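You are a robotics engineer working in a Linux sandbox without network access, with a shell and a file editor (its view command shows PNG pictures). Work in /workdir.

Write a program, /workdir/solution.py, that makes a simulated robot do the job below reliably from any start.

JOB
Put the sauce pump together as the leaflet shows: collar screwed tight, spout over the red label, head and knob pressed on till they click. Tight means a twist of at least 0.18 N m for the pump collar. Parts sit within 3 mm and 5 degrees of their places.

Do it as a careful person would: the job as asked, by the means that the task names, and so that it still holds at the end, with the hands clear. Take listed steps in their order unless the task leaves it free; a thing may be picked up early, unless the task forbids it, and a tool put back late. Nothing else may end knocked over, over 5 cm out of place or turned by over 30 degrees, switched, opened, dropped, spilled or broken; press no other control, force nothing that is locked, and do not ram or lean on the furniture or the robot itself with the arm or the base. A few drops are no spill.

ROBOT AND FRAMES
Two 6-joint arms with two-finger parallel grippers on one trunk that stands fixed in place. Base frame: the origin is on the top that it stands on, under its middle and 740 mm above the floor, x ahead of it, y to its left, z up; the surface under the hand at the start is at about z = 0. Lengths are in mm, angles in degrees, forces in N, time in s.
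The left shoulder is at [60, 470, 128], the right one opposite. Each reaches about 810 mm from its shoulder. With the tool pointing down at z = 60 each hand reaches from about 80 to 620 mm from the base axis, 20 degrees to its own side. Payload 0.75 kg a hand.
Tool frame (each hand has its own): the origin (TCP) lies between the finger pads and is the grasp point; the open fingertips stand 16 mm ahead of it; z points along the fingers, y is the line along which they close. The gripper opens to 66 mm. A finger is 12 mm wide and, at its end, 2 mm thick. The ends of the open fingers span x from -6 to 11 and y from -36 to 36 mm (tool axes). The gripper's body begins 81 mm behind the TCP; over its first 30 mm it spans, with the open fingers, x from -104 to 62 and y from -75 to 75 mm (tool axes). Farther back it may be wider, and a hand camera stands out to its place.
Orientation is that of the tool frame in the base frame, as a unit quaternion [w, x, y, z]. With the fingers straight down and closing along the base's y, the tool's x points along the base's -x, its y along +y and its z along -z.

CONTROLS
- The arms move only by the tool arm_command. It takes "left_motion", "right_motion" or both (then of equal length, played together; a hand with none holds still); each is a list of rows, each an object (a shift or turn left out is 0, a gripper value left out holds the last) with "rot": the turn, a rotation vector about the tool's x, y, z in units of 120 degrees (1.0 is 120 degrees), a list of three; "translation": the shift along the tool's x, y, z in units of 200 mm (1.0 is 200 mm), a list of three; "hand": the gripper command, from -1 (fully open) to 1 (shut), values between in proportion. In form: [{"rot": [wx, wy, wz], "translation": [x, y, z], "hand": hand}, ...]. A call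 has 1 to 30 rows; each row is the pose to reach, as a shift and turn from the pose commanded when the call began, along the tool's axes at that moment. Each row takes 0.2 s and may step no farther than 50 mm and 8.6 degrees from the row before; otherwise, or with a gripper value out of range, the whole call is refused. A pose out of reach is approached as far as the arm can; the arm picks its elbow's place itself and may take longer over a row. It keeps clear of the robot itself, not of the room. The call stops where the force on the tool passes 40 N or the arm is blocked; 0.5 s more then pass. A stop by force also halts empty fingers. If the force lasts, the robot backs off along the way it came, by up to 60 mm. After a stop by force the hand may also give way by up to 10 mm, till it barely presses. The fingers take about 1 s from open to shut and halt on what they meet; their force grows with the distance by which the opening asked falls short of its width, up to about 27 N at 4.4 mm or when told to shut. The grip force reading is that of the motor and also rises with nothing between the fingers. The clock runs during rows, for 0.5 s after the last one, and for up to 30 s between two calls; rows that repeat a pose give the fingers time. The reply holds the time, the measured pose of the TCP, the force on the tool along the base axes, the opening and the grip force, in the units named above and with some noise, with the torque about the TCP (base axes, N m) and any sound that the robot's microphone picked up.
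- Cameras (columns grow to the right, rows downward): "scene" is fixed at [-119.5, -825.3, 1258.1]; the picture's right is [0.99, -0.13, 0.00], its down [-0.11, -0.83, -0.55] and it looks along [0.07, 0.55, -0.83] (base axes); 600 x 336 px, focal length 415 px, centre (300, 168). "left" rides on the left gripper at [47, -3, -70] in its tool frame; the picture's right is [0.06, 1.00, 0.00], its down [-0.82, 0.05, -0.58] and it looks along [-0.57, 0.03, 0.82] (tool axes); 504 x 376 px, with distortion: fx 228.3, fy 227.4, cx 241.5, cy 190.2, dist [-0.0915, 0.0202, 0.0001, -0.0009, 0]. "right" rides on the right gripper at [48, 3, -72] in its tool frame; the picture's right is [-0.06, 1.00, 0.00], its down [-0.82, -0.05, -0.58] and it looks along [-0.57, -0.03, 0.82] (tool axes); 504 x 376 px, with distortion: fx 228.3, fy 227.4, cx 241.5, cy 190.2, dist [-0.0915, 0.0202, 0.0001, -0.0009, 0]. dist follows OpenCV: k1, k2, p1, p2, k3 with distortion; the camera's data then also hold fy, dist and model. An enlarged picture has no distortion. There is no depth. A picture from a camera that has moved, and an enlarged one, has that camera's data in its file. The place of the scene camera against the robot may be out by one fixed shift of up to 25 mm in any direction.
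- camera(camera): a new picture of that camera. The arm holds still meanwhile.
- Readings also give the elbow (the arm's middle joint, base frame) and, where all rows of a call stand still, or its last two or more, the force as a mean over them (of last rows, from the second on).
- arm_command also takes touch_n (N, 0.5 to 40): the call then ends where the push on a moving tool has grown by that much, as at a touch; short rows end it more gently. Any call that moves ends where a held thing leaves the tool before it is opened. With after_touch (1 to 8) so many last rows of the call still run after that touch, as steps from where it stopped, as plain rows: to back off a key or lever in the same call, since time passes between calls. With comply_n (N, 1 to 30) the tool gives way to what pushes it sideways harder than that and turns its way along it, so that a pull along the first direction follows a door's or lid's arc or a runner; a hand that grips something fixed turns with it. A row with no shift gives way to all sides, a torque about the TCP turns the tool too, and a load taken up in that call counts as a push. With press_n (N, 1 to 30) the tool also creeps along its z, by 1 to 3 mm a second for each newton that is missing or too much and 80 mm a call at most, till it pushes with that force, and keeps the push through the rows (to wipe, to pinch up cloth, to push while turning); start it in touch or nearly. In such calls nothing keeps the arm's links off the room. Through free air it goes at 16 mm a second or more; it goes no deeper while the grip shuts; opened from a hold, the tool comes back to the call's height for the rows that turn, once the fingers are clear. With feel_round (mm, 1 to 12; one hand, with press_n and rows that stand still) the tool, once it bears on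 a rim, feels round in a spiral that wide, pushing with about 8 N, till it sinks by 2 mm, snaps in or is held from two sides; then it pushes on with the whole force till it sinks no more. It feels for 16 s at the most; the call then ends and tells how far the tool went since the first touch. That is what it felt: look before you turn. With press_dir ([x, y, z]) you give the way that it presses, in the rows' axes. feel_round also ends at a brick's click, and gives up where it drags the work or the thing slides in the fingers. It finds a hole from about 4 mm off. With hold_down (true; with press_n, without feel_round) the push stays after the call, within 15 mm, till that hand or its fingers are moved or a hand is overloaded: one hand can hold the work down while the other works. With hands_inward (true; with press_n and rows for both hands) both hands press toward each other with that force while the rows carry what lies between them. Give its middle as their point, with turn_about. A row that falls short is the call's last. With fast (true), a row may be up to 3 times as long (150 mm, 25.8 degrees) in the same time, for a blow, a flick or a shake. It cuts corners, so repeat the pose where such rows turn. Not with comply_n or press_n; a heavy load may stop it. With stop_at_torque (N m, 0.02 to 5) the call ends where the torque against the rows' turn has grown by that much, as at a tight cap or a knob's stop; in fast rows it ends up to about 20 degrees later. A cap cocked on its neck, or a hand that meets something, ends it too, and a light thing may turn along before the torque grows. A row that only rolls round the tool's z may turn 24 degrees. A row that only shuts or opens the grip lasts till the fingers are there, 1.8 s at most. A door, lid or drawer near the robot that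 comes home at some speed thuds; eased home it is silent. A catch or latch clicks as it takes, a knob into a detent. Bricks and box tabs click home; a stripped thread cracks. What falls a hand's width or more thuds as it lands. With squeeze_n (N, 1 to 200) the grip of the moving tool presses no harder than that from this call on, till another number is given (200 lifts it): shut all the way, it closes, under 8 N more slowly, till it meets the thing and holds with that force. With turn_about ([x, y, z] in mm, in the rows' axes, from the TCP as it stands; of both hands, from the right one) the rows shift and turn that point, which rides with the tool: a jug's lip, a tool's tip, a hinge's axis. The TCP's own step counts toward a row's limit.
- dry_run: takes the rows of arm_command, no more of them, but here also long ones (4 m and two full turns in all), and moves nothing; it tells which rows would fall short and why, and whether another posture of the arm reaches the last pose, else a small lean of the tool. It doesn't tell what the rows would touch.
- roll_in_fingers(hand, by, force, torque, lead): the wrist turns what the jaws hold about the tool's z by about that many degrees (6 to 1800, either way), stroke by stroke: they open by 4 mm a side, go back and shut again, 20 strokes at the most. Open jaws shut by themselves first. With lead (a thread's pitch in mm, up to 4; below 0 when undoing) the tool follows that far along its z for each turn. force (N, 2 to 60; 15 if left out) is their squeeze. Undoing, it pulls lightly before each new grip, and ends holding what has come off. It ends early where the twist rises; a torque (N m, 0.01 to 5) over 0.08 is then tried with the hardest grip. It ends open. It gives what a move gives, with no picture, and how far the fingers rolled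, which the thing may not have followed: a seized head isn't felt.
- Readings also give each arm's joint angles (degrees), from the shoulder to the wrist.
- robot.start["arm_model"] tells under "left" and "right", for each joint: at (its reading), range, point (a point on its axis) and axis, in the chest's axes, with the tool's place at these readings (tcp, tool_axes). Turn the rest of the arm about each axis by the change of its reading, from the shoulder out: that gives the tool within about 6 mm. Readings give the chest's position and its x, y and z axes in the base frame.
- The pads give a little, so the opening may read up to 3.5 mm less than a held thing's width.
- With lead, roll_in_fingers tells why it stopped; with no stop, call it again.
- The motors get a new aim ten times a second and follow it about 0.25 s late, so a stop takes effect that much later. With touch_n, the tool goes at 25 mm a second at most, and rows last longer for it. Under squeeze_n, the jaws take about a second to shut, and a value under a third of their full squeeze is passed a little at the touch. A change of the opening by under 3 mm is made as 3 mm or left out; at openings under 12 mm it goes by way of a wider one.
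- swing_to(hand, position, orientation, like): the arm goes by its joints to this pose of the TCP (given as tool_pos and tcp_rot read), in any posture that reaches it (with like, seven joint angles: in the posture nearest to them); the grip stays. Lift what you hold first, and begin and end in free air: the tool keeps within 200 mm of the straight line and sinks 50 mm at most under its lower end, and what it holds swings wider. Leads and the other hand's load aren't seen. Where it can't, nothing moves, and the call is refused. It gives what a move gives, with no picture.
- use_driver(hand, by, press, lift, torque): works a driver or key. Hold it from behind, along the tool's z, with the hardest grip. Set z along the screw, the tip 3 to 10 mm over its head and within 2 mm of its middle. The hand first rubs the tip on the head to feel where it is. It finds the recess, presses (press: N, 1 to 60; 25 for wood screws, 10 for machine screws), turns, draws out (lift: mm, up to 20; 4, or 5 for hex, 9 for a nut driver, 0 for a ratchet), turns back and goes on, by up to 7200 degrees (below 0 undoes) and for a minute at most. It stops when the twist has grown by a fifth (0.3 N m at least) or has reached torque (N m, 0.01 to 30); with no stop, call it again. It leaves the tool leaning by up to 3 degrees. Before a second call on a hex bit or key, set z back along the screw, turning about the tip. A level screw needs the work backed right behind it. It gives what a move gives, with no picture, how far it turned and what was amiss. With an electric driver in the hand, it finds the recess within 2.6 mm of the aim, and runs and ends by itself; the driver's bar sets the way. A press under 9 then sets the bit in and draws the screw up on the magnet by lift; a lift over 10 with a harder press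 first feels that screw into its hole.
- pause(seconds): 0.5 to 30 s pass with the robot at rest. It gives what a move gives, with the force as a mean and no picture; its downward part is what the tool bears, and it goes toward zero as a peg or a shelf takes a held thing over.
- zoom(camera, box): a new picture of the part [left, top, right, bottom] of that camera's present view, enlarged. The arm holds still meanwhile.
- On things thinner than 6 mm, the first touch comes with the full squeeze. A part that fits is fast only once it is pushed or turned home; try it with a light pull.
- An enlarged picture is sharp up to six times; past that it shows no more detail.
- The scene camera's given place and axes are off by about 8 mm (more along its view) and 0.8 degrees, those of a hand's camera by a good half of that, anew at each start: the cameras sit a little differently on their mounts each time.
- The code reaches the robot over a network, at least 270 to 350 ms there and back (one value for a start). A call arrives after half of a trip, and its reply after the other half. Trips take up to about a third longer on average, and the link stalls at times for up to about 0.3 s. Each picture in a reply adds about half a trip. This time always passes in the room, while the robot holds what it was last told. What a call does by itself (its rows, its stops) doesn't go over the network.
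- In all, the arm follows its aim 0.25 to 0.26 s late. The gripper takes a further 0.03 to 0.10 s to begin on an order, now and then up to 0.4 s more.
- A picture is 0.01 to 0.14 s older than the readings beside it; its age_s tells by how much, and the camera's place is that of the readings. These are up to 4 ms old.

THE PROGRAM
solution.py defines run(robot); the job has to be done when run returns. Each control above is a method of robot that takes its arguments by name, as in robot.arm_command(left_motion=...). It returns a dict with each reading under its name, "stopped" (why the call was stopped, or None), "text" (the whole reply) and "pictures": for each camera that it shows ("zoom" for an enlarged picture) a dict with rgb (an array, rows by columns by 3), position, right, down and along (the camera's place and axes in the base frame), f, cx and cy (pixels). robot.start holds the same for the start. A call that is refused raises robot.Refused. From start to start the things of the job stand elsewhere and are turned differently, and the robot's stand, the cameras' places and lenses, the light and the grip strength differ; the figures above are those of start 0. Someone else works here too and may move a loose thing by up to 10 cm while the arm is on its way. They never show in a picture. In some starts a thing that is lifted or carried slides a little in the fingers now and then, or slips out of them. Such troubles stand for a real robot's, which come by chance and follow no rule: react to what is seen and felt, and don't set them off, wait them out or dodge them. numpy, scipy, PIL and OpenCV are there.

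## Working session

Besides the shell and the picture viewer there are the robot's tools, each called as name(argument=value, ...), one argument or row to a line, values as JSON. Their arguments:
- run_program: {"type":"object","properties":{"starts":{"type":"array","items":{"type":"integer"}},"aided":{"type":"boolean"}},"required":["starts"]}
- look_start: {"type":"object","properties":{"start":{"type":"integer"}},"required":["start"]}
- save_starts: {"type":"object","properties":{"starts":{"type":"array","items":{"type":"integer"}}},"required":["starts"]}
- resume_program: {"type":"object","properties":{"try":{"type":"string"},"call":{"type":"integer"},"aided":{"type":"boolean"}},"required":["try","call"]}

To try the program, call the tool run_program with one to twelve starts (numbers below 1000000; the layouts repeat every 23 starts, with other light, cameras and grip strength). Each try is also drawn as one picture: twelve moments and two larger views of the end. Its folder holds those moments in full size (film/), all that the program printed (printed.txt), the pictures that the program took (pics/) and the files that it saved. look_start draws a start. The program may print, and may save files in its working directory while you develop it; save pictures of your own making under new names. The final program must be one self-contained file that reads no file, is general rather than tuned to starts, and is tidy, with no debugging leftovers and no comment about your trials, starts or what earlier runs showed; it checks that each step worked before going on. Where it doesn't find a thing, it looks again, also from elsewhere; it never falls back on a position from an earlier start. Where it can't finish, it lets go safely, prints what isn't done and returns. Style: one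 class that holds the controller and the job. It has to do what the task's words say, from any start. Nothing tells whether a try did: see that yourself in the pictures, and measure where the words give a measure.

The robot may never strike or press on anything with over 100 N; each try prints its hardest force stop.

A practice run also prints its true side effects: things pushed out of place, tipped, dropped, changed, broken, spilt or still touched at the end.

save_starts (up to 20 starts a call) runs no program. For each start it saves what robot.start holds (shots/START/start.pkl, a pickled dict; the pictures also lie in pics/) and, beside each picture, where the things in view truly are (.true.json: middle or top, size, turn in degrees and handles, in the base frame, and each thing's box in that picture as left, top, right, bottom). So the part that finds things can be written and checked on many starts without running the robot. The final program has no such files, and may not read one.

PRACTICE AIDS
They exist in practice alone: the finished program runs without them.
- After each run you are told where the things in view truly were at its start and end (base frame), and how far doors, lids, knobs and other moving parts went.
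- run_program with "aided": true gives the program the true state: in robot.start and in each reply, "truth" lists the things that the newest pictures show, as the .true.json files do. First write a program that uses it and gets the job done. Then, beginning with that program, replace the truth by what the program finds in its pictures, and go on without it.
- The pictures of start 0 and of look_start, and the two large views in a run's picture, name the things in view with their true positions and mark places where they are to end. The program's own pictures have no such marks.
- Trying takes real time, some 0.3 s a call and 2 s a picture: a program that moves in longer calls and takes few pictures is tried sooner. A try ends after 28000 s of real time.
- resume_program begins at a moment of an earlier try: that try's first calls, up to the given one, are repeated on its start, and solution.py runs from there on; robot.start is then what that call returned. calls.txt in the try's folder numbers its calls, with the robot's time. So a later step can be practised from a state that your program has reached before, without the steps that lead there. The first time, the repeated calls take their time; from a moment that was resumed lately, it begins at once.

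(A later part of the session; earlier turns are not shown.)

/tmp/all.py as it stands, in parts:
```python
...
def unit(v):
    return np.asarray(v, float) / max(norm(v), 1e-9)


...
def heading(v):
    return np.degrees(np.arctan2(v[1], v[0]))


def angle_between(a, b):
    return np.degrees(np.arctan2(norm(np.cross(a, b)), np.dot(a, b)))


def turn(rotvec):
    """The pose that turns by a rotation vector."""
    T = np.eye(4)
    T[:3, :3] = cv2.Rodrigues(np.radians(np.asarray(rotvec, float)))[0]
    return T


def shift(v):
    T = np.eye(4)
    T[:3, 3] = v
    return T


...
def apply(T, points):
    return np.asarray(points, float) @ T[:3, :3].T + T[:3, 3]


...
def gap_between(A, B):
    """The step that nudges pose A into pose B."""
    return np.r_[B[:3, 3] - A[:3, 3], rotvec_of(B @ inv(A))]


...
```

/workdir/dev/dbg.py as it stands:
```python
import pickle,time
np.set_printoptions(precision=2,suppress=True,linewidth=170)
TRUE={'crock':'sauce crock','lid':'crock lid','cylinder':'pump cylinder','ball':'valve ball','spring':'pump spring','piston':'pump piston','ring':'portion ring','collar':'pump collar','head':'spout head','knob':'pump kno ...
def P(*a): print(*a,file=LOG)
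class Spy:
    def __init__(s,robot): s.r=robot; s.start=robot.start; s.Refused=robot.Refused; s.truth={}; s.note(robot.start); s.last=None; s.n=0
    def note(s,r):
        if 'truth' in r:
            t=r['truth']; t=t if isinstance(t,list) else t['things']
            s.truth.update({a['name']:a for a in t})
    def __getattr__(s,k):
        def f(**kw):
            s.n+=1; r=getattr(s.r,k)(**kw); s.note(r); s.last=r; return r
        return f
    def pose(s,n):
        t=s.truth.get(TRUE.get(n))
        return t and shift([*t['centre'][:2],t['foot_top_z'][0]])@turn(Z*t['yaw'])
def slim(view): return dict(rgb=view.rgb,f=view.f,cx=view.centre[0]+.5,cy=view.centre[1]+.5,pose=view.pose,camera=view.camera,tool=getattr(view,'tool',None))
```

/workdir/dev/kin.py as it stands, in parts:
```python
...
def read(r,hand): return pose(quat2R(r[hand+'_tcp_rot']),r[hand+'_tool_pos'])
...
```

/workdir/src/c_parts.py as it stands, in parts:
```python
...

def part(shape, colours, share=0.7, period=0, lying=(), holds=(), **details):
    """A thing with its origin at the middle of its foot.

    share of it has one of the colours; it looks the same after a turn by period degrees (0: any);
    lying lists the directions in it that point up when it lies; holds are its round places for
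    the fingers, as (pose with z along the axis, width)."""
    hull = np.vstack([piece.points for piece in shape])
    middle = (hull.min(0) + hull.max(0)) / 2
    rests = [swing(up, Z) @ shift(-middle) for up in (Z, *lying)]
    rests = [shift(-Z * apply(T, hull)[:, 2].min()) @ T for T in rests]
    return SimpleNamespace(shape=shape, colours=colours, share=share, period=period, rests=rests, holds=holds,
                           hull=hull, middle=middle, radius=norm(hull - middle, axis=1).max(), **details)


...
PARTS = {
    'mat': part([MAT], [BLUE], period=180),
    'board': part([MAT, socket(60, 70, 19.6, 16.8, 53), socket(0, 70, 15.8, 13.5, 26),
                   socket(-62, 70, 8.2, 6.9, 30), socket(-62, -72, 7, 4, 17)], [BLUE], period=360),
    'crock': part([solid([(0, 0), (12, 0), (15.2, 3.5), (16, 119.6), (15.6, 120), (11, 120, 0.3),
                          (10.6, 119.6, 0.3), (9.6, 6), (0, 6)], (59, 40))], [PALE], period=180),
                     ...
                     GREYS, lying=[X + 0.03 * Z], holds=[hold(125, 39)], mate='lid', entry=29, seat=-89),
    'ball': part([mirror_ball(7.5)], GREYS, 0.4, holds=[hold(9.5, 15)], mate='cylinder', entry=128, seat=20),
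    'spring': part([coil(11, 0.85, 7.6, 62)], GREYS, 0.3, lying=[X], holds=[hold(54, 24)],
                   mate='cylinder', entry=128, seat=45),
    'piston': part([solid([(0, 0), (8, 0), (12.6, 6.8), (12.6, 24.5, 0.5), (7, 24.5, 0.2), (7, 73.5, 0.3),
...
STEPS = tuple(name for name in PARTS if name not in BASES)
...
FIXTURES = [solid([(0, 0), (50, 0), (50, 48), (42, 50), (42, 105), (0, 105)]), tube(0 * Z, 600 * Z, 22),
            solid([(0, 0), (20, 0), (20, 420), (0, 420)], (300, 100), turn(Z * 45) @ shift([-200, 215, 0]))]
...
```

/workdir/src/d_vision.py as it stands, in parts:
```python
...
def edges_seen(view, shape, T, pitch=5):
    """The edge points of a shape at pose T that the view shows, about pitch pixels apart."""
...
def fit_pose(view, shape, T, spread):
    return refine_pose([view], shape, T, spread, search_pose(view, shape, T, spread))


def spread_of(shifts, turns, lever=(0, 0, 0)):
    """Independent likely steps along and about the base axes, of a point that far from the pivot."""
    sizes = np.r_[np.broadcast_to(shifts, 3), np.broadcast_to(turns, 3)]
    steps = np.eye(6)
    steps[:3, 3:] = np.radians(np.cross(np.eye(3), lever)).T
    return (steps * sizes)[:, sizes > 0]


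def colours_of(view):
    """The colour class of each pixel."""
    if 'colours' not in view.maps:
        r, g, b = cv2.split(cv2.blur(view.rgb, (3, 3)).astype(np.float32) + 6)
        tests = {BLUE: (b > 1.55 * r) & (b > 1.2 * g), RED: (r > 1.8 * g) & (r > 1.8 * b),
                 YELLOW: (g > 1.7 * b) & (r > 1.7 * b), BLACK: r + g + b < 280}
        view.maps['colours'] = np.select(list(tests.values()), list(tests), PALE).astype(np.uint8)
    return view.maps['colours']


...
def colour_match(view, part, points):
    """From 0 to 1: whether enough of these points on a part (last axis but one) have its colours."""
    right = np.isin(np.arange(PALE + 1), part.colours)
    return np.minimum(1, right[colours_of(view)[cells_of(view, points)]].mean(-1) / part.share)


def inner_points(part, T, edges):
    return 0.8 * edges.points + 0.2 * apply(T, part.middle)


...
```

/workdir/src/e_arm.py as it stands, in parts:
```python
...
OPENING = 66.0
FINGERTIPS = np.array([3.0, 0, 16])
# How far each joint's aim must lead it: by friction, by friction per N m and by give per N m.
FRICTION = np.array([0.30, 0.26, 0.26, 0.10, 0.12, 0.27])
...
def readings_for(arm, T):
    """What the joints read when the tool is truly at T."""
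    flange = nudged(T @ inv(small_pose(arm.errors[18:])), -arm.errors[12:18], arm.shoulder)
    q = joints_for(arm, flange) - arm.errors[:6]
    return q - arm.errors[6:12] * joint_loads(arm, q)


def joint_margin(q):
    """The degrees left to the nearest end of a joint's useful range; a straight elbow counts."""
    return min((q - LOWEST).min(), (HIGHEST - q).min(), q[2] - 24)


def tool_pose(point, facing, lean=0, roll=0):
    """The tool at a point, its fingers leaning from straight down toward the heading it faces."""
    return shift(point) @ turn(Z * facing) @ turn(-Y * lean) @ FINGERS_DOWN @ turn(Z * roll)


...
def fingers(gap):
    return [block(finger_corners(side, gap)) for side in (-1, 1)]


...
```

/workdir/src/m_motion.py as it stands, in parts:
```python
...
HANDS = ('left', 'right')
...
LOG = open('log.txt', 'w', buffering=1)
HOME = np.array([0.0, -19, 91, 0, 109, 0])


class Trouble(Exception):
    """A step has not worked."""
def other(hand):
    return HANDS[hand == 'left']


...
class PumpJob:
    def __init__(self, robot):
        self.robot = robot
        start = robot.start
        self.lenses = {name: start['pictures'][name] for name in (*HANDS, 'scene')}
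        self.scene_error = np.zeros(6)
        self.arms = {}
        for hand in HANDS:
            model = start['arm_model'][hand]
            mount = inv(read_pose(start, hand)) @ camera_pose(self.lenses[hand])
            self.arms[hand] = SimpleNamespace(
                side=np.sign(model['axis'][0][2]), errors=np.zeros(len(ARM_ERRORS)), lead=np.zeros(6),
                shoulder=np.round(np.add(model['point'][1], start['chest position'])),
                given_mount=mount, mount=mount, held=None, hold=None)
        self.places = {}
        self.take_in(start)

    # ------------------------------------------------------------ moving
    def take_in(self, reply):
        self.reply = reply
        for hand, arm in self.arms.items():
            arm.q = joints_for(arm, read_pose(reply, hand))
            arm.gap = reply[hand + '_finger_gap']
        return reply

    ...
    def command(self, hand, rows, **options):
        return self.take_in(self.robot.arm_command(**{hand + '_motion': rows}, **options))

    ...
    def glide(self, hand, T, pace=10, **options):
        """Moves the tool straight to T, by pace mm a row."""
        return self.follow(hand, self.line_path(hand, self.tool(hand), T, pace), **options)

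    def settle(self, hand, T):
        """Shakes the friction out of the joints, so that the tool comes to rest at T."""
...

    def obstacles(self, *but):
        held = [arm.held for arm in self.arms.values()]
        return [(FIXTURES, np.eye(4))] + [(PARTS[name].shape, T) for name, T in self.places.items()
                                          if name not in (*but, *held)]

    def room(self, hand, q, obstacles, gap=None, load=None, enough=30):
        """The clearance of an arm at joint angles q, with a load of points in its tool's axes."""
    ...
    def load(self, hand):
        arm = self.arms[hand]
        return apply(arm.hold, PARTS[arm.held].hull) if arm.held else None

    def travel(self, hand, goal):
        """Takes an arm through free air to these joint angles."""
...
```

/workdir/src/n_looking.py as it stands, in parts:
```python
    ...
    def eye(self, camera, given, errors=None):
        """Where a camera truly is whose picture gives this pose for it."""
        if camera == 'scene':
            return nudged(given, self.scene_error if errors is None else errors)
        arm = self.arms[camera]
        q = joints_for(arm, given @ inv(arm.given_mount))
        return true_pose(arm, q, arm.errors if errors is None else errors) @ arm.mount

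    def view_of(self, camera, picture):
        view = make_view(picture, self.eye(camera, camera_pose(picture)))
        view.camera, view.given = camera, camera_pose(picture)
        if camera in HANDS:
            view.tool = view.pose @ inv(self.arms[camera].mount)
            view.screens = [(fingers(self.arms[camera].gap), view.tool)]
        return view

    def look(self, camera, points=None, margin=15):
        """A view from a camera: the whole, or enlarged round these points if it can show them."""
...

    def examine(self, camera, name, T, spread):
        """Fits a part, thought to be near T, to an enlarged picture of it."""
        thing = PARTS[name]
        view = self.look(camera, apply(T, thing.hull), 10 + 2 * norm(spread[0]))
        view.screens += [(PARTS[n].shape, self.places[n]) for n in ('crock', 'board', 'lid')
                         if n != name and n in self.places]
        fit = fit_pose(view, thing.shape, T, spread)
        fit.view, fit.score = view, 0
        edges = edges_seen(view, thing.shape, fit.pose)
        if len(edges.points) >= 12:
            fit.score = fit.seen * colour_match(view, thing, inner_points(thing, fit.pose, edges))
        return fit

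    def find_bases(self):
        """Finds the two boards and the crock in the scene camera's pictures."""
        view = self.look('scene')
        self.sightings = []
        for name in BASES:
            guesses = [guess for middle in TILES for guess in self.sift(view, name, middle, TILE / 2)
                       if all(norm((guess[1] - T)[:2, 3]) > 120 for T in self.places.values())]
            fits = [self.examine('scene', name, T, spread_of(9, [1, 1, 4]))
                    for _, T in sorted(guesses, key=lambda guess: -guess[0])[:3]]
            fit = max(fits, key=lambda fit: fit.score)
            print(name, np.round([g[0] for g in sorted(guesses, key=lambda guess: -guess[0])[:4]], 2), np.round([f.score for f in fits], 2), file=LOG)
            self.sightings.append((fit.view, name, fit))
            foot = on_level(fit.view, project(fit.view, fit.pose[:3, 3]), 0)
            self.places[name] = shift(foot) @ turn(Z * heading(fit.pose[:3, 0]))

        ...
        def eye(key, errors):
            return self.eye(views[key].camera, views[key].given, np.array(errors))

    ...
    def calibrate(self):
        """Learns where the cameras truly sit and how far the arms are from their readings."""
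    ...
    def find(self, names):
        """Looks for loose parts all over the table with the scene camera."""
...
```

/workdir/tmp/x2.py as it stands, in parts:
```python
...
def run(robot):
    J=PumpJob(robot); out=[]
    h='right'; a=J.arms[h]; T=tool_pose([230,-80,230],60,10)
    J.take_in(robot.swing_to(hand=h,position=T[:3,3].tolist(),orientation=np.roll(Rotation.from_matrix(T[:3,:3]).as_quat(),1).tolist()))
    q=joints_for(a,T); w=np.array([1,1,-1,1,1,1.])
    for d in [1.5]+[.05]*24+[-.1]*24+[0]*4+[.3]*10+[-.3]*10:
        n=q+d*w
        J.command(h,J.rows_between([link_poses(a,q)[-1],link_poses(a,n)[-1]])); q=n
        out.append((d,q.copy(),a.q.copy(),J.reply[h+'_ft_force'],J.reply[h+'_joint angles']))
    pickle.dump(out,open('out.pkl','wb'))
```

View /workdir/tmp/m1.png

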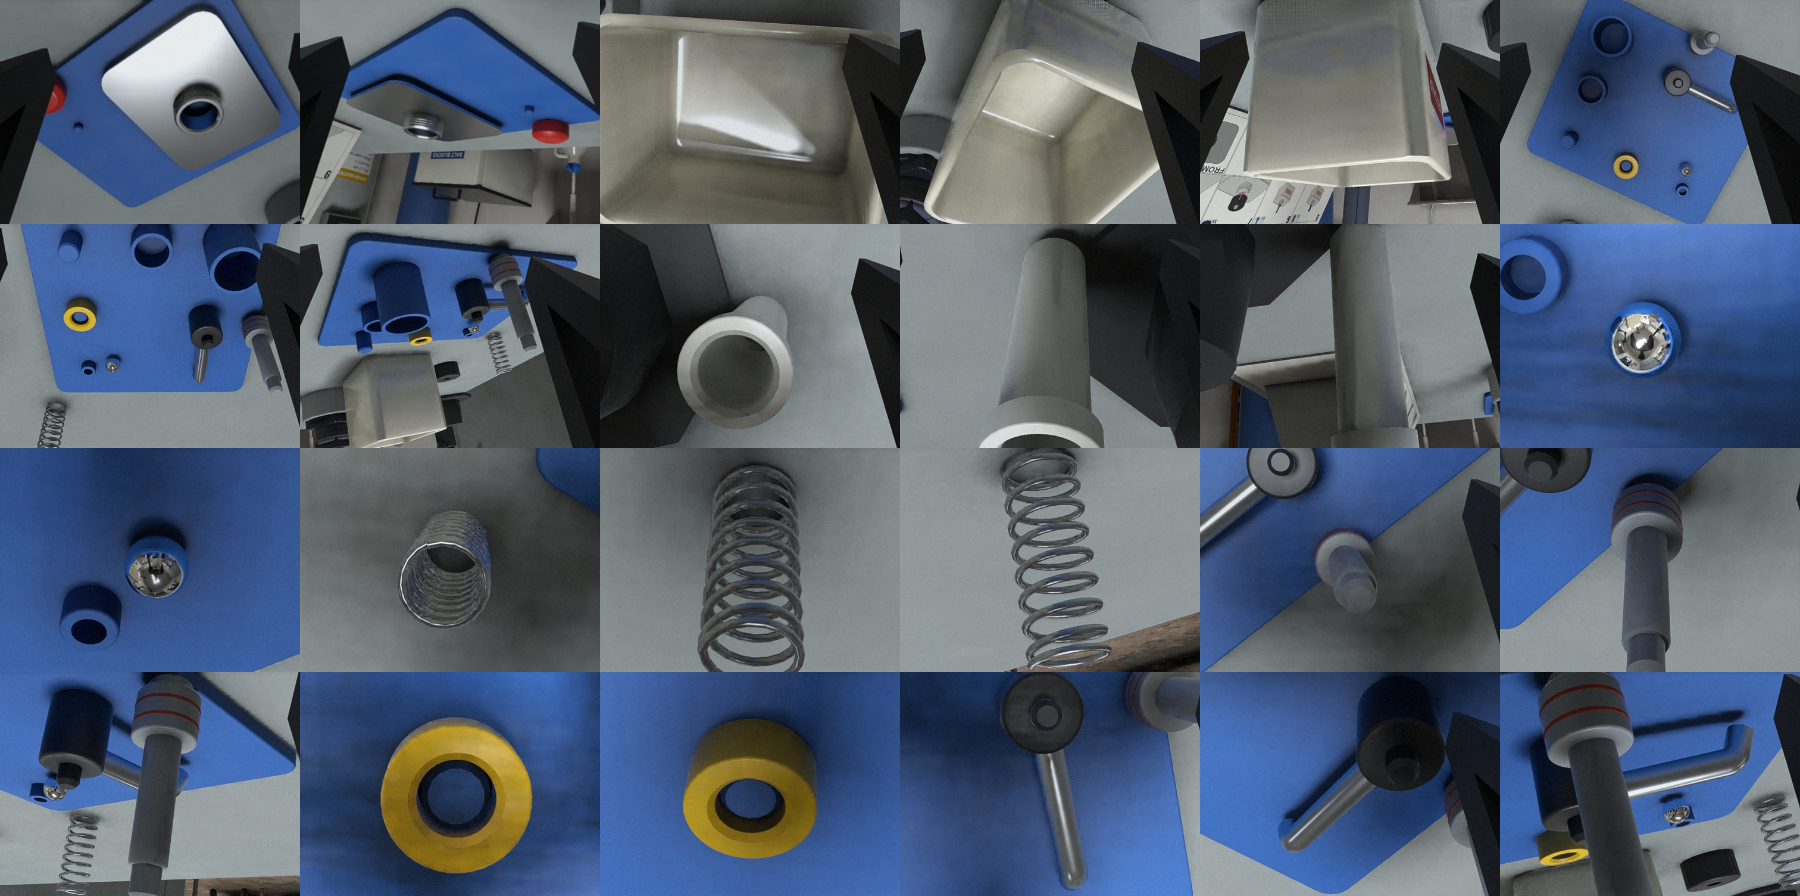

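```bash
cd /workdir
python3 - <<'E'
import re
p='src/d_vision.py'; s=open(p).read()
s=s.replace('''def colours_of(view):''','''def spread_in(frame, shifts, turns, T):
    """Likely steps of a part at T along the axes of a frame, and about them."""
    return np.kron(np.eye(2), frame[:3, :3]) @ spread_of(shifts, turns, apply(inv(frame), T[:3, 3]))


def colours_of(view):''')
open(p,'w').write(s)
p='src/e_arm.py'; s=open(p).read()
s=s.replace("FINGERTIPS = np.array([3.0, 0, 16])\n","PAD = np.array([3.5, 0, 9])\n")
open(p,'w').write(s)
p='src/n_looking.py'; s=open(p).read()
s=s.replace('''            view.screens = [(fingers(self.arms[camera].gap), view.tool)]
        return view''','''            view.screens = [(fingers(self.arms[camera].gap), view.tool)]
        return view''')
old=s[s.index("    def examine("):s.index("    def find_bases")]
new='''    def examine(self, camera, name, T, spread, view=None):
        """Fits a part, thought to be near T, to an enlarged picture of it."""
        thing = PARTS[name]
        view = view or self.look(camera, apply(T, thing.hull), 10 + 2 * norm(spread[0]))
        own = view.screens
        view.screens = own + [(PARTS[n].shape, P) for n, P in self.poses().items() if n not in (name, 'mat')]
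        fit = fit_pose(view, thing.shape, T, spread)
        fit.view, fit.score = view, 0
        edges = edges_seen(view, thing.shape, fit.pose)
        if len(edges.points) >= 12:
            fit.score = fit.seen * colour_match(view, thing, inner_points(thing, fit.pose, edges))
        self.note(name, fit, T)
        view.screens = own
        return fit

'''
s=s.replace(old,new)
open(p,'w').write(s)
p='src/m_motion.py'; s=open(p).read()
s=s.replace('''    def obstacles(self, *but):
        held = [arm.held for arm in self.arms.values()]
        return [(FIXTURES, np.eye(4))] + [(PARTS[name].shape, T) for name, T in self.places.items()
                                          if name not in (*but, *held)]
''','''    def note(self, *args):
        pass

    def set_gap(self, hand, gap, **options):
        self.command(hand, [{'hand': 1 - 2 * min(gap, OPENING) / OPENING}], **options)

    def poses(self):
        """Where all the known things are, whether they stand or are held."""
        return {**self.places, **{arm.held: self.tool(hand) @ arm.hold for hand, arm in self.arms.items() if arm.held}}

    def obstacles(self, *but):
        return [(FIXTURES, np.eye(4))] + [(PARTS[name].shape, T) for name, T in self.places.items() if name not in but]
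''')
s=s.replace("        self.places = {}\n","        self.places = {}\n        self.done = ['crock']\n")
open(p,'w').write(s)
E
cat > src/o_handling.py <<'E'

    # ------------------------------------------------------------ handling

    def seat(self, name):
        """The pose in which a part is to end."""
        if name == 'crock':
            return self.places[name]
        thing = PARTS[name]
        mate = self.places[thing.mate] if thing.mate in self.done else self.seat(thing.mate)
        return shift(apply(mate, Z * thing.seat)) @ turn(Z * heading(self.places['crock'][:3, 0]))

    def reach(self, hand, poses):
        """The joint angles for the first of these tool poses, and from 0 to 1 how easy they all are."""
        postures = [readings_for(self.arms[hand], T) for T in poses]
        twisted = np.ptp(postures, axis=0).max() > 60
        ease = min(joint_margin(q) for q in postures) / 15 - twisted
        return postures[0], min(ease, 1) - 0.1 * (abs(postures[0][3]) + abs(postures[0][5])) / 180

    def ease_of_taking(self, hand, name, T, gap):
        q, ease = self.reach(hand, [T, T @ shift(-HOVER * Z), shift(60 * Z) @ T])
        if ease <= 0 or self.room(hand, q, self.obstacles(), gap, enough=2) < 1:
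            return 0
        above = readings_for(self.arms[hand], shift(10 * Z) @ T)
        return ease * min(1, self.room(hand, above, self.obstacles(name), gap, enough=12) / 11)

    def ease_of_putting(self, hand, name, T, gap):
        thing = PARTS[name]
        q, ease = self.reach(hand, [shift(Z * thing.drop) @ T, shift(Z * (thing.entry - thing.seat + 30)) @ T])
        if ease <= 0:
            return 0
        return ease * min(1, self.room(hand, q, self.obstacles(name, *self.done[1:]), gap, enough=25) / 25)

    def choose_grip(self, name):
        """The hand, and its pose in the part's axes, that can best take a part and put it in."""
        thing, T, goal = PARTS[name], self.places[name], self.seat(name)
        step = thing.period // 15 or 1
        best = SimpleNamespace(worth=0)
        for lean, hand, (hold, width), spare in itertools.product(LEANS, HANDS, thing.holds, (20, 10)):
            bonus = (1 - abs(lean) / 150) * (spare / 20) ** 0.3
            if bonus <= best.worth:
                continue
            gap = min(width + spare, OPENING)
            grips = [hold @ tool_pose(0 * Z, azimuth, lean) @ shift(-PAD) for azimuth in range(0, 360, 15)]
            takes = [self.ease_of_taking(hand, name, T @ grip, gap) for grip in grips]
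            if bonus * max(takes) <= best.worth:
                continue
            puts = [self.ease_of_putting(hand, name, goal @ grip, gap) for grip in grips]
            worths = [bonus * take * max(puts[k % step::step]) for k, take in enumerate(takes)]
            if max(worths) > best.worth:
                best = SimpleNamespace(worth=max(worths), hand=hand, pose=grips[np.argmax(worths)], width=width, gap=gap,
                                       lean=lean)
        if not best.worth:
            raise Trouble(f'no hand can take the {name} where it lies')
        return best

    def go(self, hand, T):
        self.travel(hand, readings_for(self.arms[hand], T))

    def steer(self, hand, T, within=0.8):
        """Brings the tool to rest at T, as nearly as some tries allow."""
        for attempt in range(6):
            if norm(gap_between(self.tool(hand), T)[:3] * [1, 1, 0.4]) < within:
                return
            self.settle(hand, T)

    def rest(self, hand):
        if np.abs(self.arms[hand].q - HOME).max() > 5:
            self.travel(hand, HOME)

    def take(self, name):
        """Picks a part up; tells the hand that has it."""
        grip = self.choose_grip(name)
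        hand, arm = grip.hand, self.arms[grip.hand]
        print('grip', name, hand, grip.lean, grip.gap, round(grip.worth, 2), file=LOG)
        self.rest(other(hand))
        self.go(hand, self.places[name] @ grip.pose @ shift(-HOVER * Z))
        self.set_gap(hand, OPENING)
        for back, doubt in ((HOVER, 5), (25, 1.5)):
            T = self.places[name]
            self.glide(hand, T @ grip.pose @ shift(-back * Z))
            fit = self.examine(hand, name, T, spread_in(shift(apply(T, PARTS[name].middle)), [doubt, doubt, 1.5], [1, 1, doubt], T))
            self.places[name] = fit.pose
        self.set_gap(hand, grip.gap)
        T = self.places[name] @ grip.pose
        self.steer(hand, T @ shift(-25 * Z), 1.5)
        self.glide(hand, T, 5)
        print('at grip', gap_between(self.tool(hand), T), file=LOG)
        self.set_gap(hand, 0)
        print('gap', arm.gap, grip.width, self.reply[hand + '_gripper_force'], file=LOG)
        arm.held, arm.hold = name, inv(self.tool(hand)) @ self.places.pop(name)
        arm.hold = shift(-Y * apply(arm.hold @ grip.pose, PAD)[1]) @ arm.hold
        self.glide(hand, shift(60 * Z) @ self.tool(hand))
        print('gap', arm.gap, file=LOG)
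        self.measure_hold(hand)
        return hand

    def measure_hold(self, hand):
        """Sees how the part lies in the fingers."""
        arm, tool = self.arms[hand], self.tool(hand)
        T = tool @ arm.hold
        fit = self.examine(hand, arm.held, T, spread_in(tool @ shift(PAD), [2, 0.5, 2], [1.5, 4, 2], T))
        arm.hold = inv(tool) @ fit.pose

    def sight_mate(self, hand, name):
        thing = PARTS[name]
        T = self.places[thing.mate]
        top = shift(apply(T, Z * PARTS[thing.mate].hull[:, 2].max()))
        fit = self.examine(hand, thing.mate, T, spread_in(top, [3, 3, 1.5], [0.5, 0.5, 1], T))
        self.places[thing.mate] = fit.pose

    def offer(self, hand):
        """Brings the held part to just over its mate; tells the tool's pose with the part seated."""
        arm = self.arms[hand]
        name = arm.held
        thing = PARTS[name]
        rise = thing.entry - thing.seat
        spins = [turn(Z * spin) for spin in range(0, 360, thing.period or 15)]
        spin = max(spins, key=lambda s: self.ease_of_putting(hand, name, self.seat(name) @ s @ inv(arm.hold), arm.gap))
        T = self.seat(name) @ spin @ inv(arm.hold)
        aside = unit(T[:3, 0] * [1, 1, 0]) * -min(thing.radius, 45)
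        self.go(hand, shift(aside + Z * (rise + 30)) @ T)
        self.measure_hold(hand)
        self.sight_mate(hand, name)
        T = self.seat(name) @ spin @ inv(arm.hold)
        self.glide(hand, shift(Z * (rise + 12)) @ T)
        self.steer(hand, shift(Z * (rise + 6)) @ T)
        return T

    def let_go(self, hand):
        arm = self.arms[hand]
        self.places[arm.held], arm.held = self.tool(hand) @ arm.hold, None
        self.set_gap(hand, arm.gap + 14)
        self.glide(hand, self.tool(hand) @ shift(-HOVER * Z))
E
python3 - <<'E'
p='/workdir/src/m_motion.py'; s=open(p).read()
s=s.replace("HOME = np.array([0.0, -19, 91, 0, 109, 0])\n","HOME = np.array([0.0, -19, 91, 0, 109, 0])\nHOVER = 55\nLEANS = (0, 15, -15, 30, -30, 45, -45, 60, -60, 75, -75, 90, -90)\n")
open(p,'w').write(s)
p='/workdir/src/c_parts.py'; s=open(p).read()
s=s.replace("holds=(), **details):","holds=(), drop=0, **details):").replace("hull=hull, middle=middle,","drop=drop, hull=hull, middle=middle,")
s=s.replace("mate='cylinder', entry=128, seat=20)","mate='cylinder', entry=128, seat=20, drop=108)").replace("mate='cylinder', entry=128, seat=45)","mate='cylinder', entry=128, seat=45, drop=40)")
open(p,'w').write(s)
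E
cat >> dev/dbg.py <<'E'
import os,glob
def dump_state(J,tag):
    d={k:v for k,v in J.__dict__.items() if k not in('robot','sightings','note','tiles')}
    pickle.dump((d,J.robot.truth,J.robot.n),open(f'state_{tag}.pkl','wb')); P('STATE',tag,'call',J.robot.n)
def load_state(robot,path):
    J=PumpJob.__new__(PumpJob); d,truth,n=pickle.load(open(path,'rb')); J.__dict__.update(d); J.robot=robot; robot.truth={**truth,**robot.truth}; robot.n=n; return J
def drawfit(view,shape,T,col=(0,255,0),im=None):
    im=view.rgb[...,::-1].copy() if im is None else im
    e=edges_seen(view,shape,T,pitch=7)
    for p,a in zip(e.pixels,e.along): cv2.line(im,tuple(((p-a)*16).astype(int)),tuple(((p+a)*16).astype(int)),col,1,cv2.LINE_AA,4)
    return im
def watch(J):
    os.makedirs('fits',exist_ok=True); k=[0]
    def note(name,fit,T):
        k[0]+=1; v=fit.view; im=drawfit(v,PARTS[name].shape,fit.pose); tag=f'{J.robot.n:04d}_{k[0]:03d}_{name}'
        cv2.putText(im,f'{tag} {fit.score:.2f}',(4,18),0,0.6,(0,255,255),2); cv2.imwrite(f'fits/{tag}.jpg',im)
        t=J.robot.truth.get(TRUE.get(name)); m=apply(fit.pose,PARTS[name].middle)
        P('  fit',J.robot.n,name,v.camera,'%.2f'%fit.score,fit.count,'moved',np.r_[m-apply(T,PARTS[name].middle),gap_between(T,fit.pose)[3:]].round(1),'tilt %.1f'%angle_between(Z,fit.pose[:3,2]),*(('vs truth',(m-t['centre']).round(1),t['tilt']) if t else ()))
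        if getattr(J,'keep',0): pickle.dump((dict(slim(v),gap=J.arms[v.camera].gap if v.camera in HANDS else 0),name,T,fit.pose,J.poses(),t),open(f'fits/{tag}.pkl','wb'))
    J.note=note
def tr(J,*names):
    for n in names:
        t=J.robot.truth.get(TRUE[n]); P('  TRUE',n,t and (t['centre'],t['foot_top_z'],t['yaw'],t['tilt']))
def st(J,hand,T=None,tag=''):
    r=J.reply; P('  st',tag,J.robot.n,'lag',gap_between(T,J.tool(hand)).round(1) if T is not None else '', 'F',r.get(hand+'_mean force') or r[hand+'_ft_force'],'M',r[hand+'_wrist_torque'],'gap',r[hand+'_finger_gap'],r['stopped'] or '',[l for l in r['text'].splitlines() if 'sound' in l.lower() or 'heard' in l.lower()])
E
cat > dev/m.py <<'E'
import sys,glob,cv2,numpy as np
# m.py cols width files...
c,w=int(sys.argv[1]),int(sys.argv[2]); ims=[cv2.imread(f) for f in sys.argv[3:]]; h=int(w*0.746)
def fit(i):
    k=min(w/i.shape[1],h/i.shape[0]); i=cv2.resize(i,None,fx=k,fy=k,interpolation=cv2.INTER_AREA); o=np.zeros((h,w,3),np.uint8); o[:i.shape[0],:i.shape[1]]=i[:h,:w]; return o
ims=[fit(i) for i in ims]; ims+=[ims[0]*0]*(-len(ims)%c)
cv2.imwrite('/workdir/tmp/m1.png',np.vstack([np.hstack(ims[i:i+c]) for i in range(0,len(ims),c)]))
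E
cat > tmp/x5.py <<'E'
def run(robot):
    robot=Spy(robot); J=PumpJob(robot)
    J.calibrate(); watch(J); J.keep=1
    off=(J.places['crock'][:3,3]-robot.pose('crock')[:3,3]); P('off',off)
    if J.places['crock'][:3,0]@robot.pose('crock')[:3,0]<0: J.places['crock']=J.places['crock']@turn(180*Z)
    for n in STEPS:
        T=shift(off)@robot.pose(n)
        J.places[n]=T@shift(-PARTS[n].middle*[1,1,0])
    dump_state(J,'cal')
    for name in STEPS[:5]:
        thing=PARTS[name]
        t=time.process_time(); hand=J.take(name); P('cpu',time.process_time()-t); T=J.offer(hand); rise=thing.entry-thing.seat
        st(J,hand,shift(Z*(rise+6))@T,'over'); tr(J,name,thing.mate)
        for h in sorted({max(rise-d,thing.drop) for d in (4,10,20,40,80,200)},reverse=True):
            G=shift(Z*h)@T; J.glide(hand,G,3 if rise-h<25 else 6); st(J,hand,G,f'h{h}')
            if gap_between(G,J.tool(hand))[2]>6: break
        J.let_go(hand); J.done.append(name); J.places[name]=J.seat(name) if thing.drop else J.places[name]
        J.set_gap(hand,66)
        J.examine(hand,name,J.places[name],spread_of(2,1)); tr(J,name,thing.mate,'crock')
        dump_state(J,name)
E
python3 dev/build.py dev/dbg.py tmp/x5.py
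```

```text
1352 lines
```

run_program(
  starts=[6],
  aided=true,
)

```text
start 6: the program ran to its end; ended at 455 s after 185 calls; force stops 0; side effects: none; picture: runs/016_start6/film.png
truly, at the start (base frame, mm): sauce crock middle [150.0, 52.0, 60.0], turned 41.0 degrees; crock lid middle [-129.0, -205.0, 23.0], turned 53.0 degrees; pump cylinder middle [117.0, 360.0, 64.0], turned -116.0 degrees; valve ball middle [330.0, 155.0, 16.0], turned 140.0 degrees; pump spring middle [340.0, 46.0, 31.0], turned -175.0 degrees; pump piston middle [387.0, 284.0, 51.0], turned 111.0 degrees; portion ring middle [267.0, 182.0, 15.0], turned 45.0 degrees; pump collar middle [223.0, -51.0, 13.0], turned -101.0 degrees; spout head middle [372.0, 233.0, 28.0], turned 45.0 degrees; pump knob middle [-103.0, -340.0, 17.0], turned -35.0 degrees; blue peg board middle [311.0, 226.0, 27.0], turned 45.0 degrees; glass cloth middle [432.0, 489.0, 24.0], its own corners [[409.0, 392.0, 13.0], [349.0, 513.0, 1.0], [442.0, 507.0, 58.0], [584.0, 455.0, 2.0]], 25% lying open
truly, at the end (base frame, mm): sauce crock middle [151.0, 52.0, 60.0], turned 41.0 degrees; crock lid middle [151.0, 53.0, 127.0], turned -139.0 degrees; pump cylinder middle [150.0, 53.0, 87.0], turned -129.0 degrees; valve ball middle [150.0, 53.0, 42.0], turned 121.0 degrees; pump spring middle [182.0, 30.0, 135.0], turned -30.0 degrees; pump piston middle [151.0, 54.0, 96.0], turned 41.0 degrees; portion ring middle [267.0, 182.0, 15.0], turned 45.0 degrees; pump collar middle [223.0, -51.0, 13.0], turned -101.0 degrees; spout head middle [372.0, 233.0, 28.0], turned 45.0 degrees; pump knob middle [-103.0, -340.0, 17.0], turned -35.0 degrees; blue peg board middle [311.0, 226.0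, 27.0], turned 45.0 degrees; sauce pump leaflet middle [-229.0, 121.0, 133.0], turned 48.0 degrees; blue lid board middle [-95.0, -230.0, 8.0], turned 53.0 degrees
```

```bash
cd /workdir; sed -n '/^off/,$p' runs/016_start6/log.txt; python3 dev/m.py 6 300 runs/016_start6/fits/*.jpg
```

```text
off [0.44 1.13 0.  ]
STATE cal call 52
grip lid right 0 64 0.48
  fit 57 lid right 0.77 239 moved [-2.2  1.3  0.8  0.3  0.4 -0.6] tilt 0.4 vs truth [-1.8  2.4  0.3] 0
  fit 59 lid right 0.75 272 moved [ 0.5 -0.1 -0.2  0.1  0.1  0. ] tilt 0.6 vs truth [-1.3  2.4  0.1] 0
at grip [ 0.28  0.43  0.   -0.05 -0.17  0.04]
gap 43.7 44 27.2
gap 43.7
  fit 64 lid right 0.63 319 moved [-0.4  0.9 -0.   0.4 -0.2 -0. ] tilt 0.2 vs truth [-1.7  1.9  0.8] 1
cpu 3.721445678000002
  fit 67 lid right 0.73 319 moved [ 0.3  0.9 -0.3  0.7  0.4  0.1] tilt 1.2 vs truth [-0.2  0.4  1.4] 1
  fit 68 crock right 0.00 0 moved [ 0.  0.  0.  0.  0. -0.] tilt 0.0 vs truth [0.4 1.1 0. ] 0
  st over 75 lag [ 0.3 -0.4 -0.  -0.2 -0.1  0. ] F [0.9, 6.8, -0.6] M [-0.13, -0.03, 0.01] gap 43.7  []
  TRUE lid ([151.0, 52.0, 140.0], [125.0, 155.0], -139.0, 1)
  TRUE crock ([150.0, 52.0, 60.0], [0.0, 120.0], 41.0, 0)
  st h4 76 lag [-0.5  0.  -0.1 -0.1  0.2  0.1] F [1.7, 10.4, 1.2] M [-0.16, -0.05, -0.03] gap 43.7  []
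  st h0 77 lag [-0.3  0.4  1.1  0.1 -0.   0.1] F [2.2, 14.2, 5.0] M [0.0, 0.18, -0.03] gap 43.7  []
  fit 81 lid right 0.69 242 moved [ 0.3 -0.1  0.2 -0.1  0.3 -0.1] tilt 0.2 vs truth [-0.6  0.5  0.8] 0
  TRUE lid ([151.0, 53.0, 127.0], [112.0, 141.0], -139.0, 0)
  TRUE crock ([151.0, 52.0, 60.0], [0.0, 120.0], 41.0, 0)
  TRUE crock ([151.0, 52.0, 60.0], [0.0, 120.0], 41.0, 0)
STATE lid call 81
grip cylinder left -60 59 0.2
  fit 86 cylinder left 0.79 201 moved [ 1.2  0.6 -0.7  0.1 -0.1  0. ] tilt 0.2 vs truth [ 1.6  1.7 -0.7] 0
  fit 88 cylinder left 0.78 228 moved [ 0.2  0.  -0.1 -0.   0.   0. ] tilt 0.1 vs truth [ 1.8  1.8 -0.8] 0
at grip [ 0.1  -0.87  0.27  0.02  0.13 -0.12]
gap 38.0 39 26.7
gap 38.0
  fit 93 cylinder left 0.81 150 moved [-0.1 -0.5 -0.  -0.5 -0.  -0.1] tilt 0.6 vs truth [ 0.8  1.3 -0.6] 1
cpu 3.6947287289999977
  fit 95 cylinder left 0.77 148 moved [-0.4 -0.8 -0.4 -0.5  0.3 -0.1] tilt 0.3 vs truth [-0.2  0.6 -0.7] 1
  fit 96 lid left 0.90 132 moved [ 0.6  0.4  0.1 -0.   0.  -0.1] tilt 0.1 vs truth [-0.3  1.   0.7] 0
  st over 98 lag [ 0.2  0.4 -0.1  0.2  0.1 -0. ] F [-0.7, 1.4, -1.0] M [0.1, -0.06, -0.04] gap 37.7  []
  TRUE cylinder ([152.0, 55.0, 212.0], [148.0, 277.0], -128.0, 1)
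  TRUE lid ([151.0, 53.0, 127.0], [112.0, 141.0], -139.0, 0)
  st h114 99 lag [ 0.9 -1.5  0.9 -0.1 -0.1  0.4] F [3.5, -4.9, 1.6] M [0.04, 0.06, 0.06] gap 37.7  []
  st h108 100 lag [-1.   0.9 -0.9 -0.2  0.1 -0.1] F [1.3, -1.4, 0.3] M [0.0, 0.01, 0.07] gap 37.7  []
  st h98 101 lag [ 0.2 -0.6  1.3 -0.2  0.2 -0.2] F [-1.8, 1.5, -3.0] M [-0.26, 0.04, -0.05] gap 37.7  []
  st h78 102 lag [ 0.1 -0.1  1.2 -0.2 -0.3 -0. ] F [-0.5, -1.7, -0.1] M [-0.1, -0.07, 0.09] gap 37.7  []
  st h38 103 lag [ 0.4 -0.3 -0.1 -0.   0.   0. ] F [2.6, -3.2, 0.4] M [-0.11, 0.1, -0.04] gap 37.7  []
  st h0 104 lag [-0.4 -0.2  1.7 -0.3 -0.1  0.2] F [0.2, -1.5, -0.3] M [-0.09, -0.17, 0.02] gap 37.7  []
  fit 108 cylinder left 0.90 116 moved [ 0.4 -0.3 -2.3  0.2  0.1 -0. ] tilt 0.1 vs truth [-0.2  1.4  0.6] 0
  TRUE cylinder ([151.0, 52.0, 87.0], [23.0, 151.0], -128.0, 0)
  TRUE lid ([151.0, 53.0, 127.0], [112.0, 141.0], -139.0, 0)
  TRUE crock ([151.0, 52.0, 60.0], [0.0, 120.0], 41.0, 0)
STATE cylinder call 108
grip ball left 0 35 0.98
  fit 112 ball left 0.61 104 moved [ 0.4 -1.2 -0.   0.1 -0.   0. ] tilt 0.1 vs truth [ 0.9 -0.1 -0.5] 0
  fit 114 ball left 0.66 144 moved [ 0.1 -0.   0.3  0.2  0.2 -0.1] tilt 0.3 vs truth [ 1.  -0.1 -0.3] 0
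at grip [-0.01 -0.36 -0.3  -0.04 -0.21  0.13]
gap 13.3 15 26.8
gap 13.3
  fit 120 ball left 0.47 148 moved [-1.1 -0.1  0.1  1.7  0.6 -0.3] tilt 2.3 vs truth [1.1 0.4 0.7] 6
cpu 0.6479851790000026
  fit 122 ball left 0.37 147 moved [-0.1  0.1  0.2  3.7  0.5  0.2] tilt 4.0 vs truth [-0.1  1.5  1.4] 7
  fit 123 cylinder left 0.67 123 moved [ 0.5  0.  -2.1  0.1  0.   0. ] tilt 0.2 vs truth [-0.1  1.8  0.8] 0
  st over 127 lag [-0.2 -0.6  1.1 -0.2 -0.1 -0.2] F [-0.3, -0.1, 0.6] M [0.08, -0.05, 0.05] gap 13.3  []
  TRUE ball ([151.0, 52.0, 165.0], [157.0, 174.0], 146.0, 9)
  TRUE cylinder ([151.0, 52.0, 87.0], [23.0, 151.0], -128.0, 0)
  st h108 128 lag [-0.7 -0.3 -0.4 -0.1 -0.  -0.2] F [0.7, -2.4, 0.6] M [0.05, -0.02, 0.1] gap 13.3  []
  fit 132 ball left 0.00 0 moved [ 0.  0.  0.  0.  0. -0.] tilt 0.0 vs truth [-0.1  1.6  9.3] 130
  TRUE ball ([151.0, 52.0, 42.0], [29.0, 54.0], 121.0, 130)
  TRUE cylinder ([151.0, 52.0, 87.0], [23.0, 151.0], -128.0, 0)
  TRUE crock ([151.0, 52.0, 60.0], [0.0, 120.0], 41.0, 0)
STATE ball call 132
grip spring left 0 44 1.0
  fit 136 spring left 0.52 390 moved [ 0.4 -1.3  0.3  0.4  0.1  0.1] tilt 0.4 vs truth [ 0.8 -0.1  0.3] 0
  fit 138 spring left 0.47 452 moved [-0.5  0.5 -0.2 -0.2  0.1 -0. ] tilt 0.3 vs truth [0.3 0.3 0.1] 0
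at grip [-0.96  1.91  0.57  0.47  0.25  0.03]
gap 22.9 24 26.8
gap 22.9
  fit 146 spring left 0.45 381 moved [ 0.3 -2.3  0.4 -5.3 -2.   0.5] tilt 5.2 vs truth [ 2.2 -2.8  0.7] 1
cpu 0.6824235039999991
  fit 148 spring left 0.36 425 moved [ 0.1 -2.7 -1.1 -6.3 -0.6  0.2] tilt 6.7 vs truth [ 0.8 -4.5 -0.4] 6
  fit 149 cylinder left 0.91 128 moved [-0.1 -0.1 -1.3  0.   0.  -0. ] tilt 0.2 vs truth [-0.3  1.7 -0.5] 0
  st over 152 lag [ 0.7 -0.3  0.2 -0.3  0.   0.1] F [-0.3, 1.0, -3.1] M [-0.06, -0.06, 0.01] gap 22.9  []
  TRUE spring ([150.0, 58.0, 189.0], [155.0, 222.0], 160.0, 12)
  TRUE cylinder ([151.0, 52.0, 87.0], [23.0, 151.0], -128.0, 0)
  st h79 153 lag [-0.4  0.2  3.6 -0.3 -0.1 -0.1] F [-1.8, 6.6, -3.4] M [-0.06, -0.08, 0.03] gap 22.9  []
  st h73 154 lag [ 0.6 -2.1  7.5 -1.2 -0.3  0. ] F [1.1, -6.1, 11.4] M [0.11, 0.1, -0.06] gap 22.9  []
  fit 158 spring left 0.14 50 moved [ 2.9  2.8 -0.2 -0.6  0.6  0. ] tilt 0.9 vs truth [-28.4  26.5 -36.7] 90
  TRUE spring ([182.0, 30.0, 135.0], [120.0, 150.0], -30.0, 90)
  TRUE cylinder ([151.0, 53.0, 87.0], [23.0, 151.0], -129.0, 0)
  TRUE crock ([151.0, 52.0, 60.0], [0.0, 120.0], 41.0, 0)
STATE spring call 158
grip piston left 0 34 0.99
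  fit 162 piston left 0.72 199 moved [ 1.7 -0.4  0.3  0.  -0.1  0. ] tilt 0.1 vs truth [2.2 0.7 0.3] 0
  fit 164 piston left 0.71 234 moved [-0.1 -0.3  0.2 -0.1 -0.1 -0. ] tilt 0.2 vs truth [2.1 0.4 0.5] 0
at grip [-0.    0.25  0.23  0.03 -0.02 -0.06]
gap 12.5 14 26.8
gap 12.5
  fit 169 piston left 0.78 158 moved [-0.4 -0.3  0.2 -0.7  0.3 -0. ] tilt 0.7 vs truth [1.1 0.6 0.8] 1
cpu 0.6443618099999995
  fit 171 piston left 0.68 183 moved [-0.9  0.6 -0.1  0.  -0.4  0. ] tilt 0.2 vs truth [-0.1  2.2  1. ] 1
  fit 172 cylinder left 0.91 124 moved [-0.1  1.  -0.2 -0.   0.  -0. ] tilt 0.2 vs truth [-0.4  1.7 -0.7] 0
  st over 177 lag [-0.3 -0.6  1.1 -0.3 -0.  -0. ] F [-0.5, 0.9, -0.6] M [0.08, 0.08, 0.0] gap 12.5  []
  TRUE piston ([150.0, 52.0, 199.0], [156.0, 242.0], 47.0, 0)
  TRUE cylinder ([151.0, 53.0, 87.0], [23.0, 151.0], -129.0, 0)
  st h20.5 178 lag [ 0.  -0.6  0.5 -0.2 -0.  -0.1] F [-0.2, -1.5, 0.0] M [-0.03, -0.04, 0.02] gap 12.5  []
  st h14.5 179 lag [-0.  -0.1 -0.7  0.1  0.1  0.1] F [0.1, -0.3, -2.0] M [-0.1, -0.11, 0.03] gap 12.5  []
  st h4.5 180 lag [-0.   0.3  0.6 -0.1 -0.  -0.2] F [-0.2, -2.4, -0.4] M [0.06, -0.07, 0.02] gap 12.5  []
  st h0 181 lag [-0.2  1.   0.   0.  -0.2  0.2] F [-0.8, 5.9, -4.3] M [-0.28, 0.09, -0.04] gap 12.5  []
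  fit 185 piston left 0.30 220 moved [-0.1 -0.2  1.3 -0.1 -0.3  0. ] tilt 0.4 vs truth [-0.7  1.6 74.1] 0
  TRUE piston ([151.0, 54.0, 96.0], [53.0, 139.0], 41.0, 0)
  TRUE cylinder ([150.0, 53.0, 87.0], [23.0, 151.0], -129.0, 0)
  TRUE crock ([151.0, 52.0, 60.0], [0.0, 120.0], 41.0, 0)
STATE piston call 185
```

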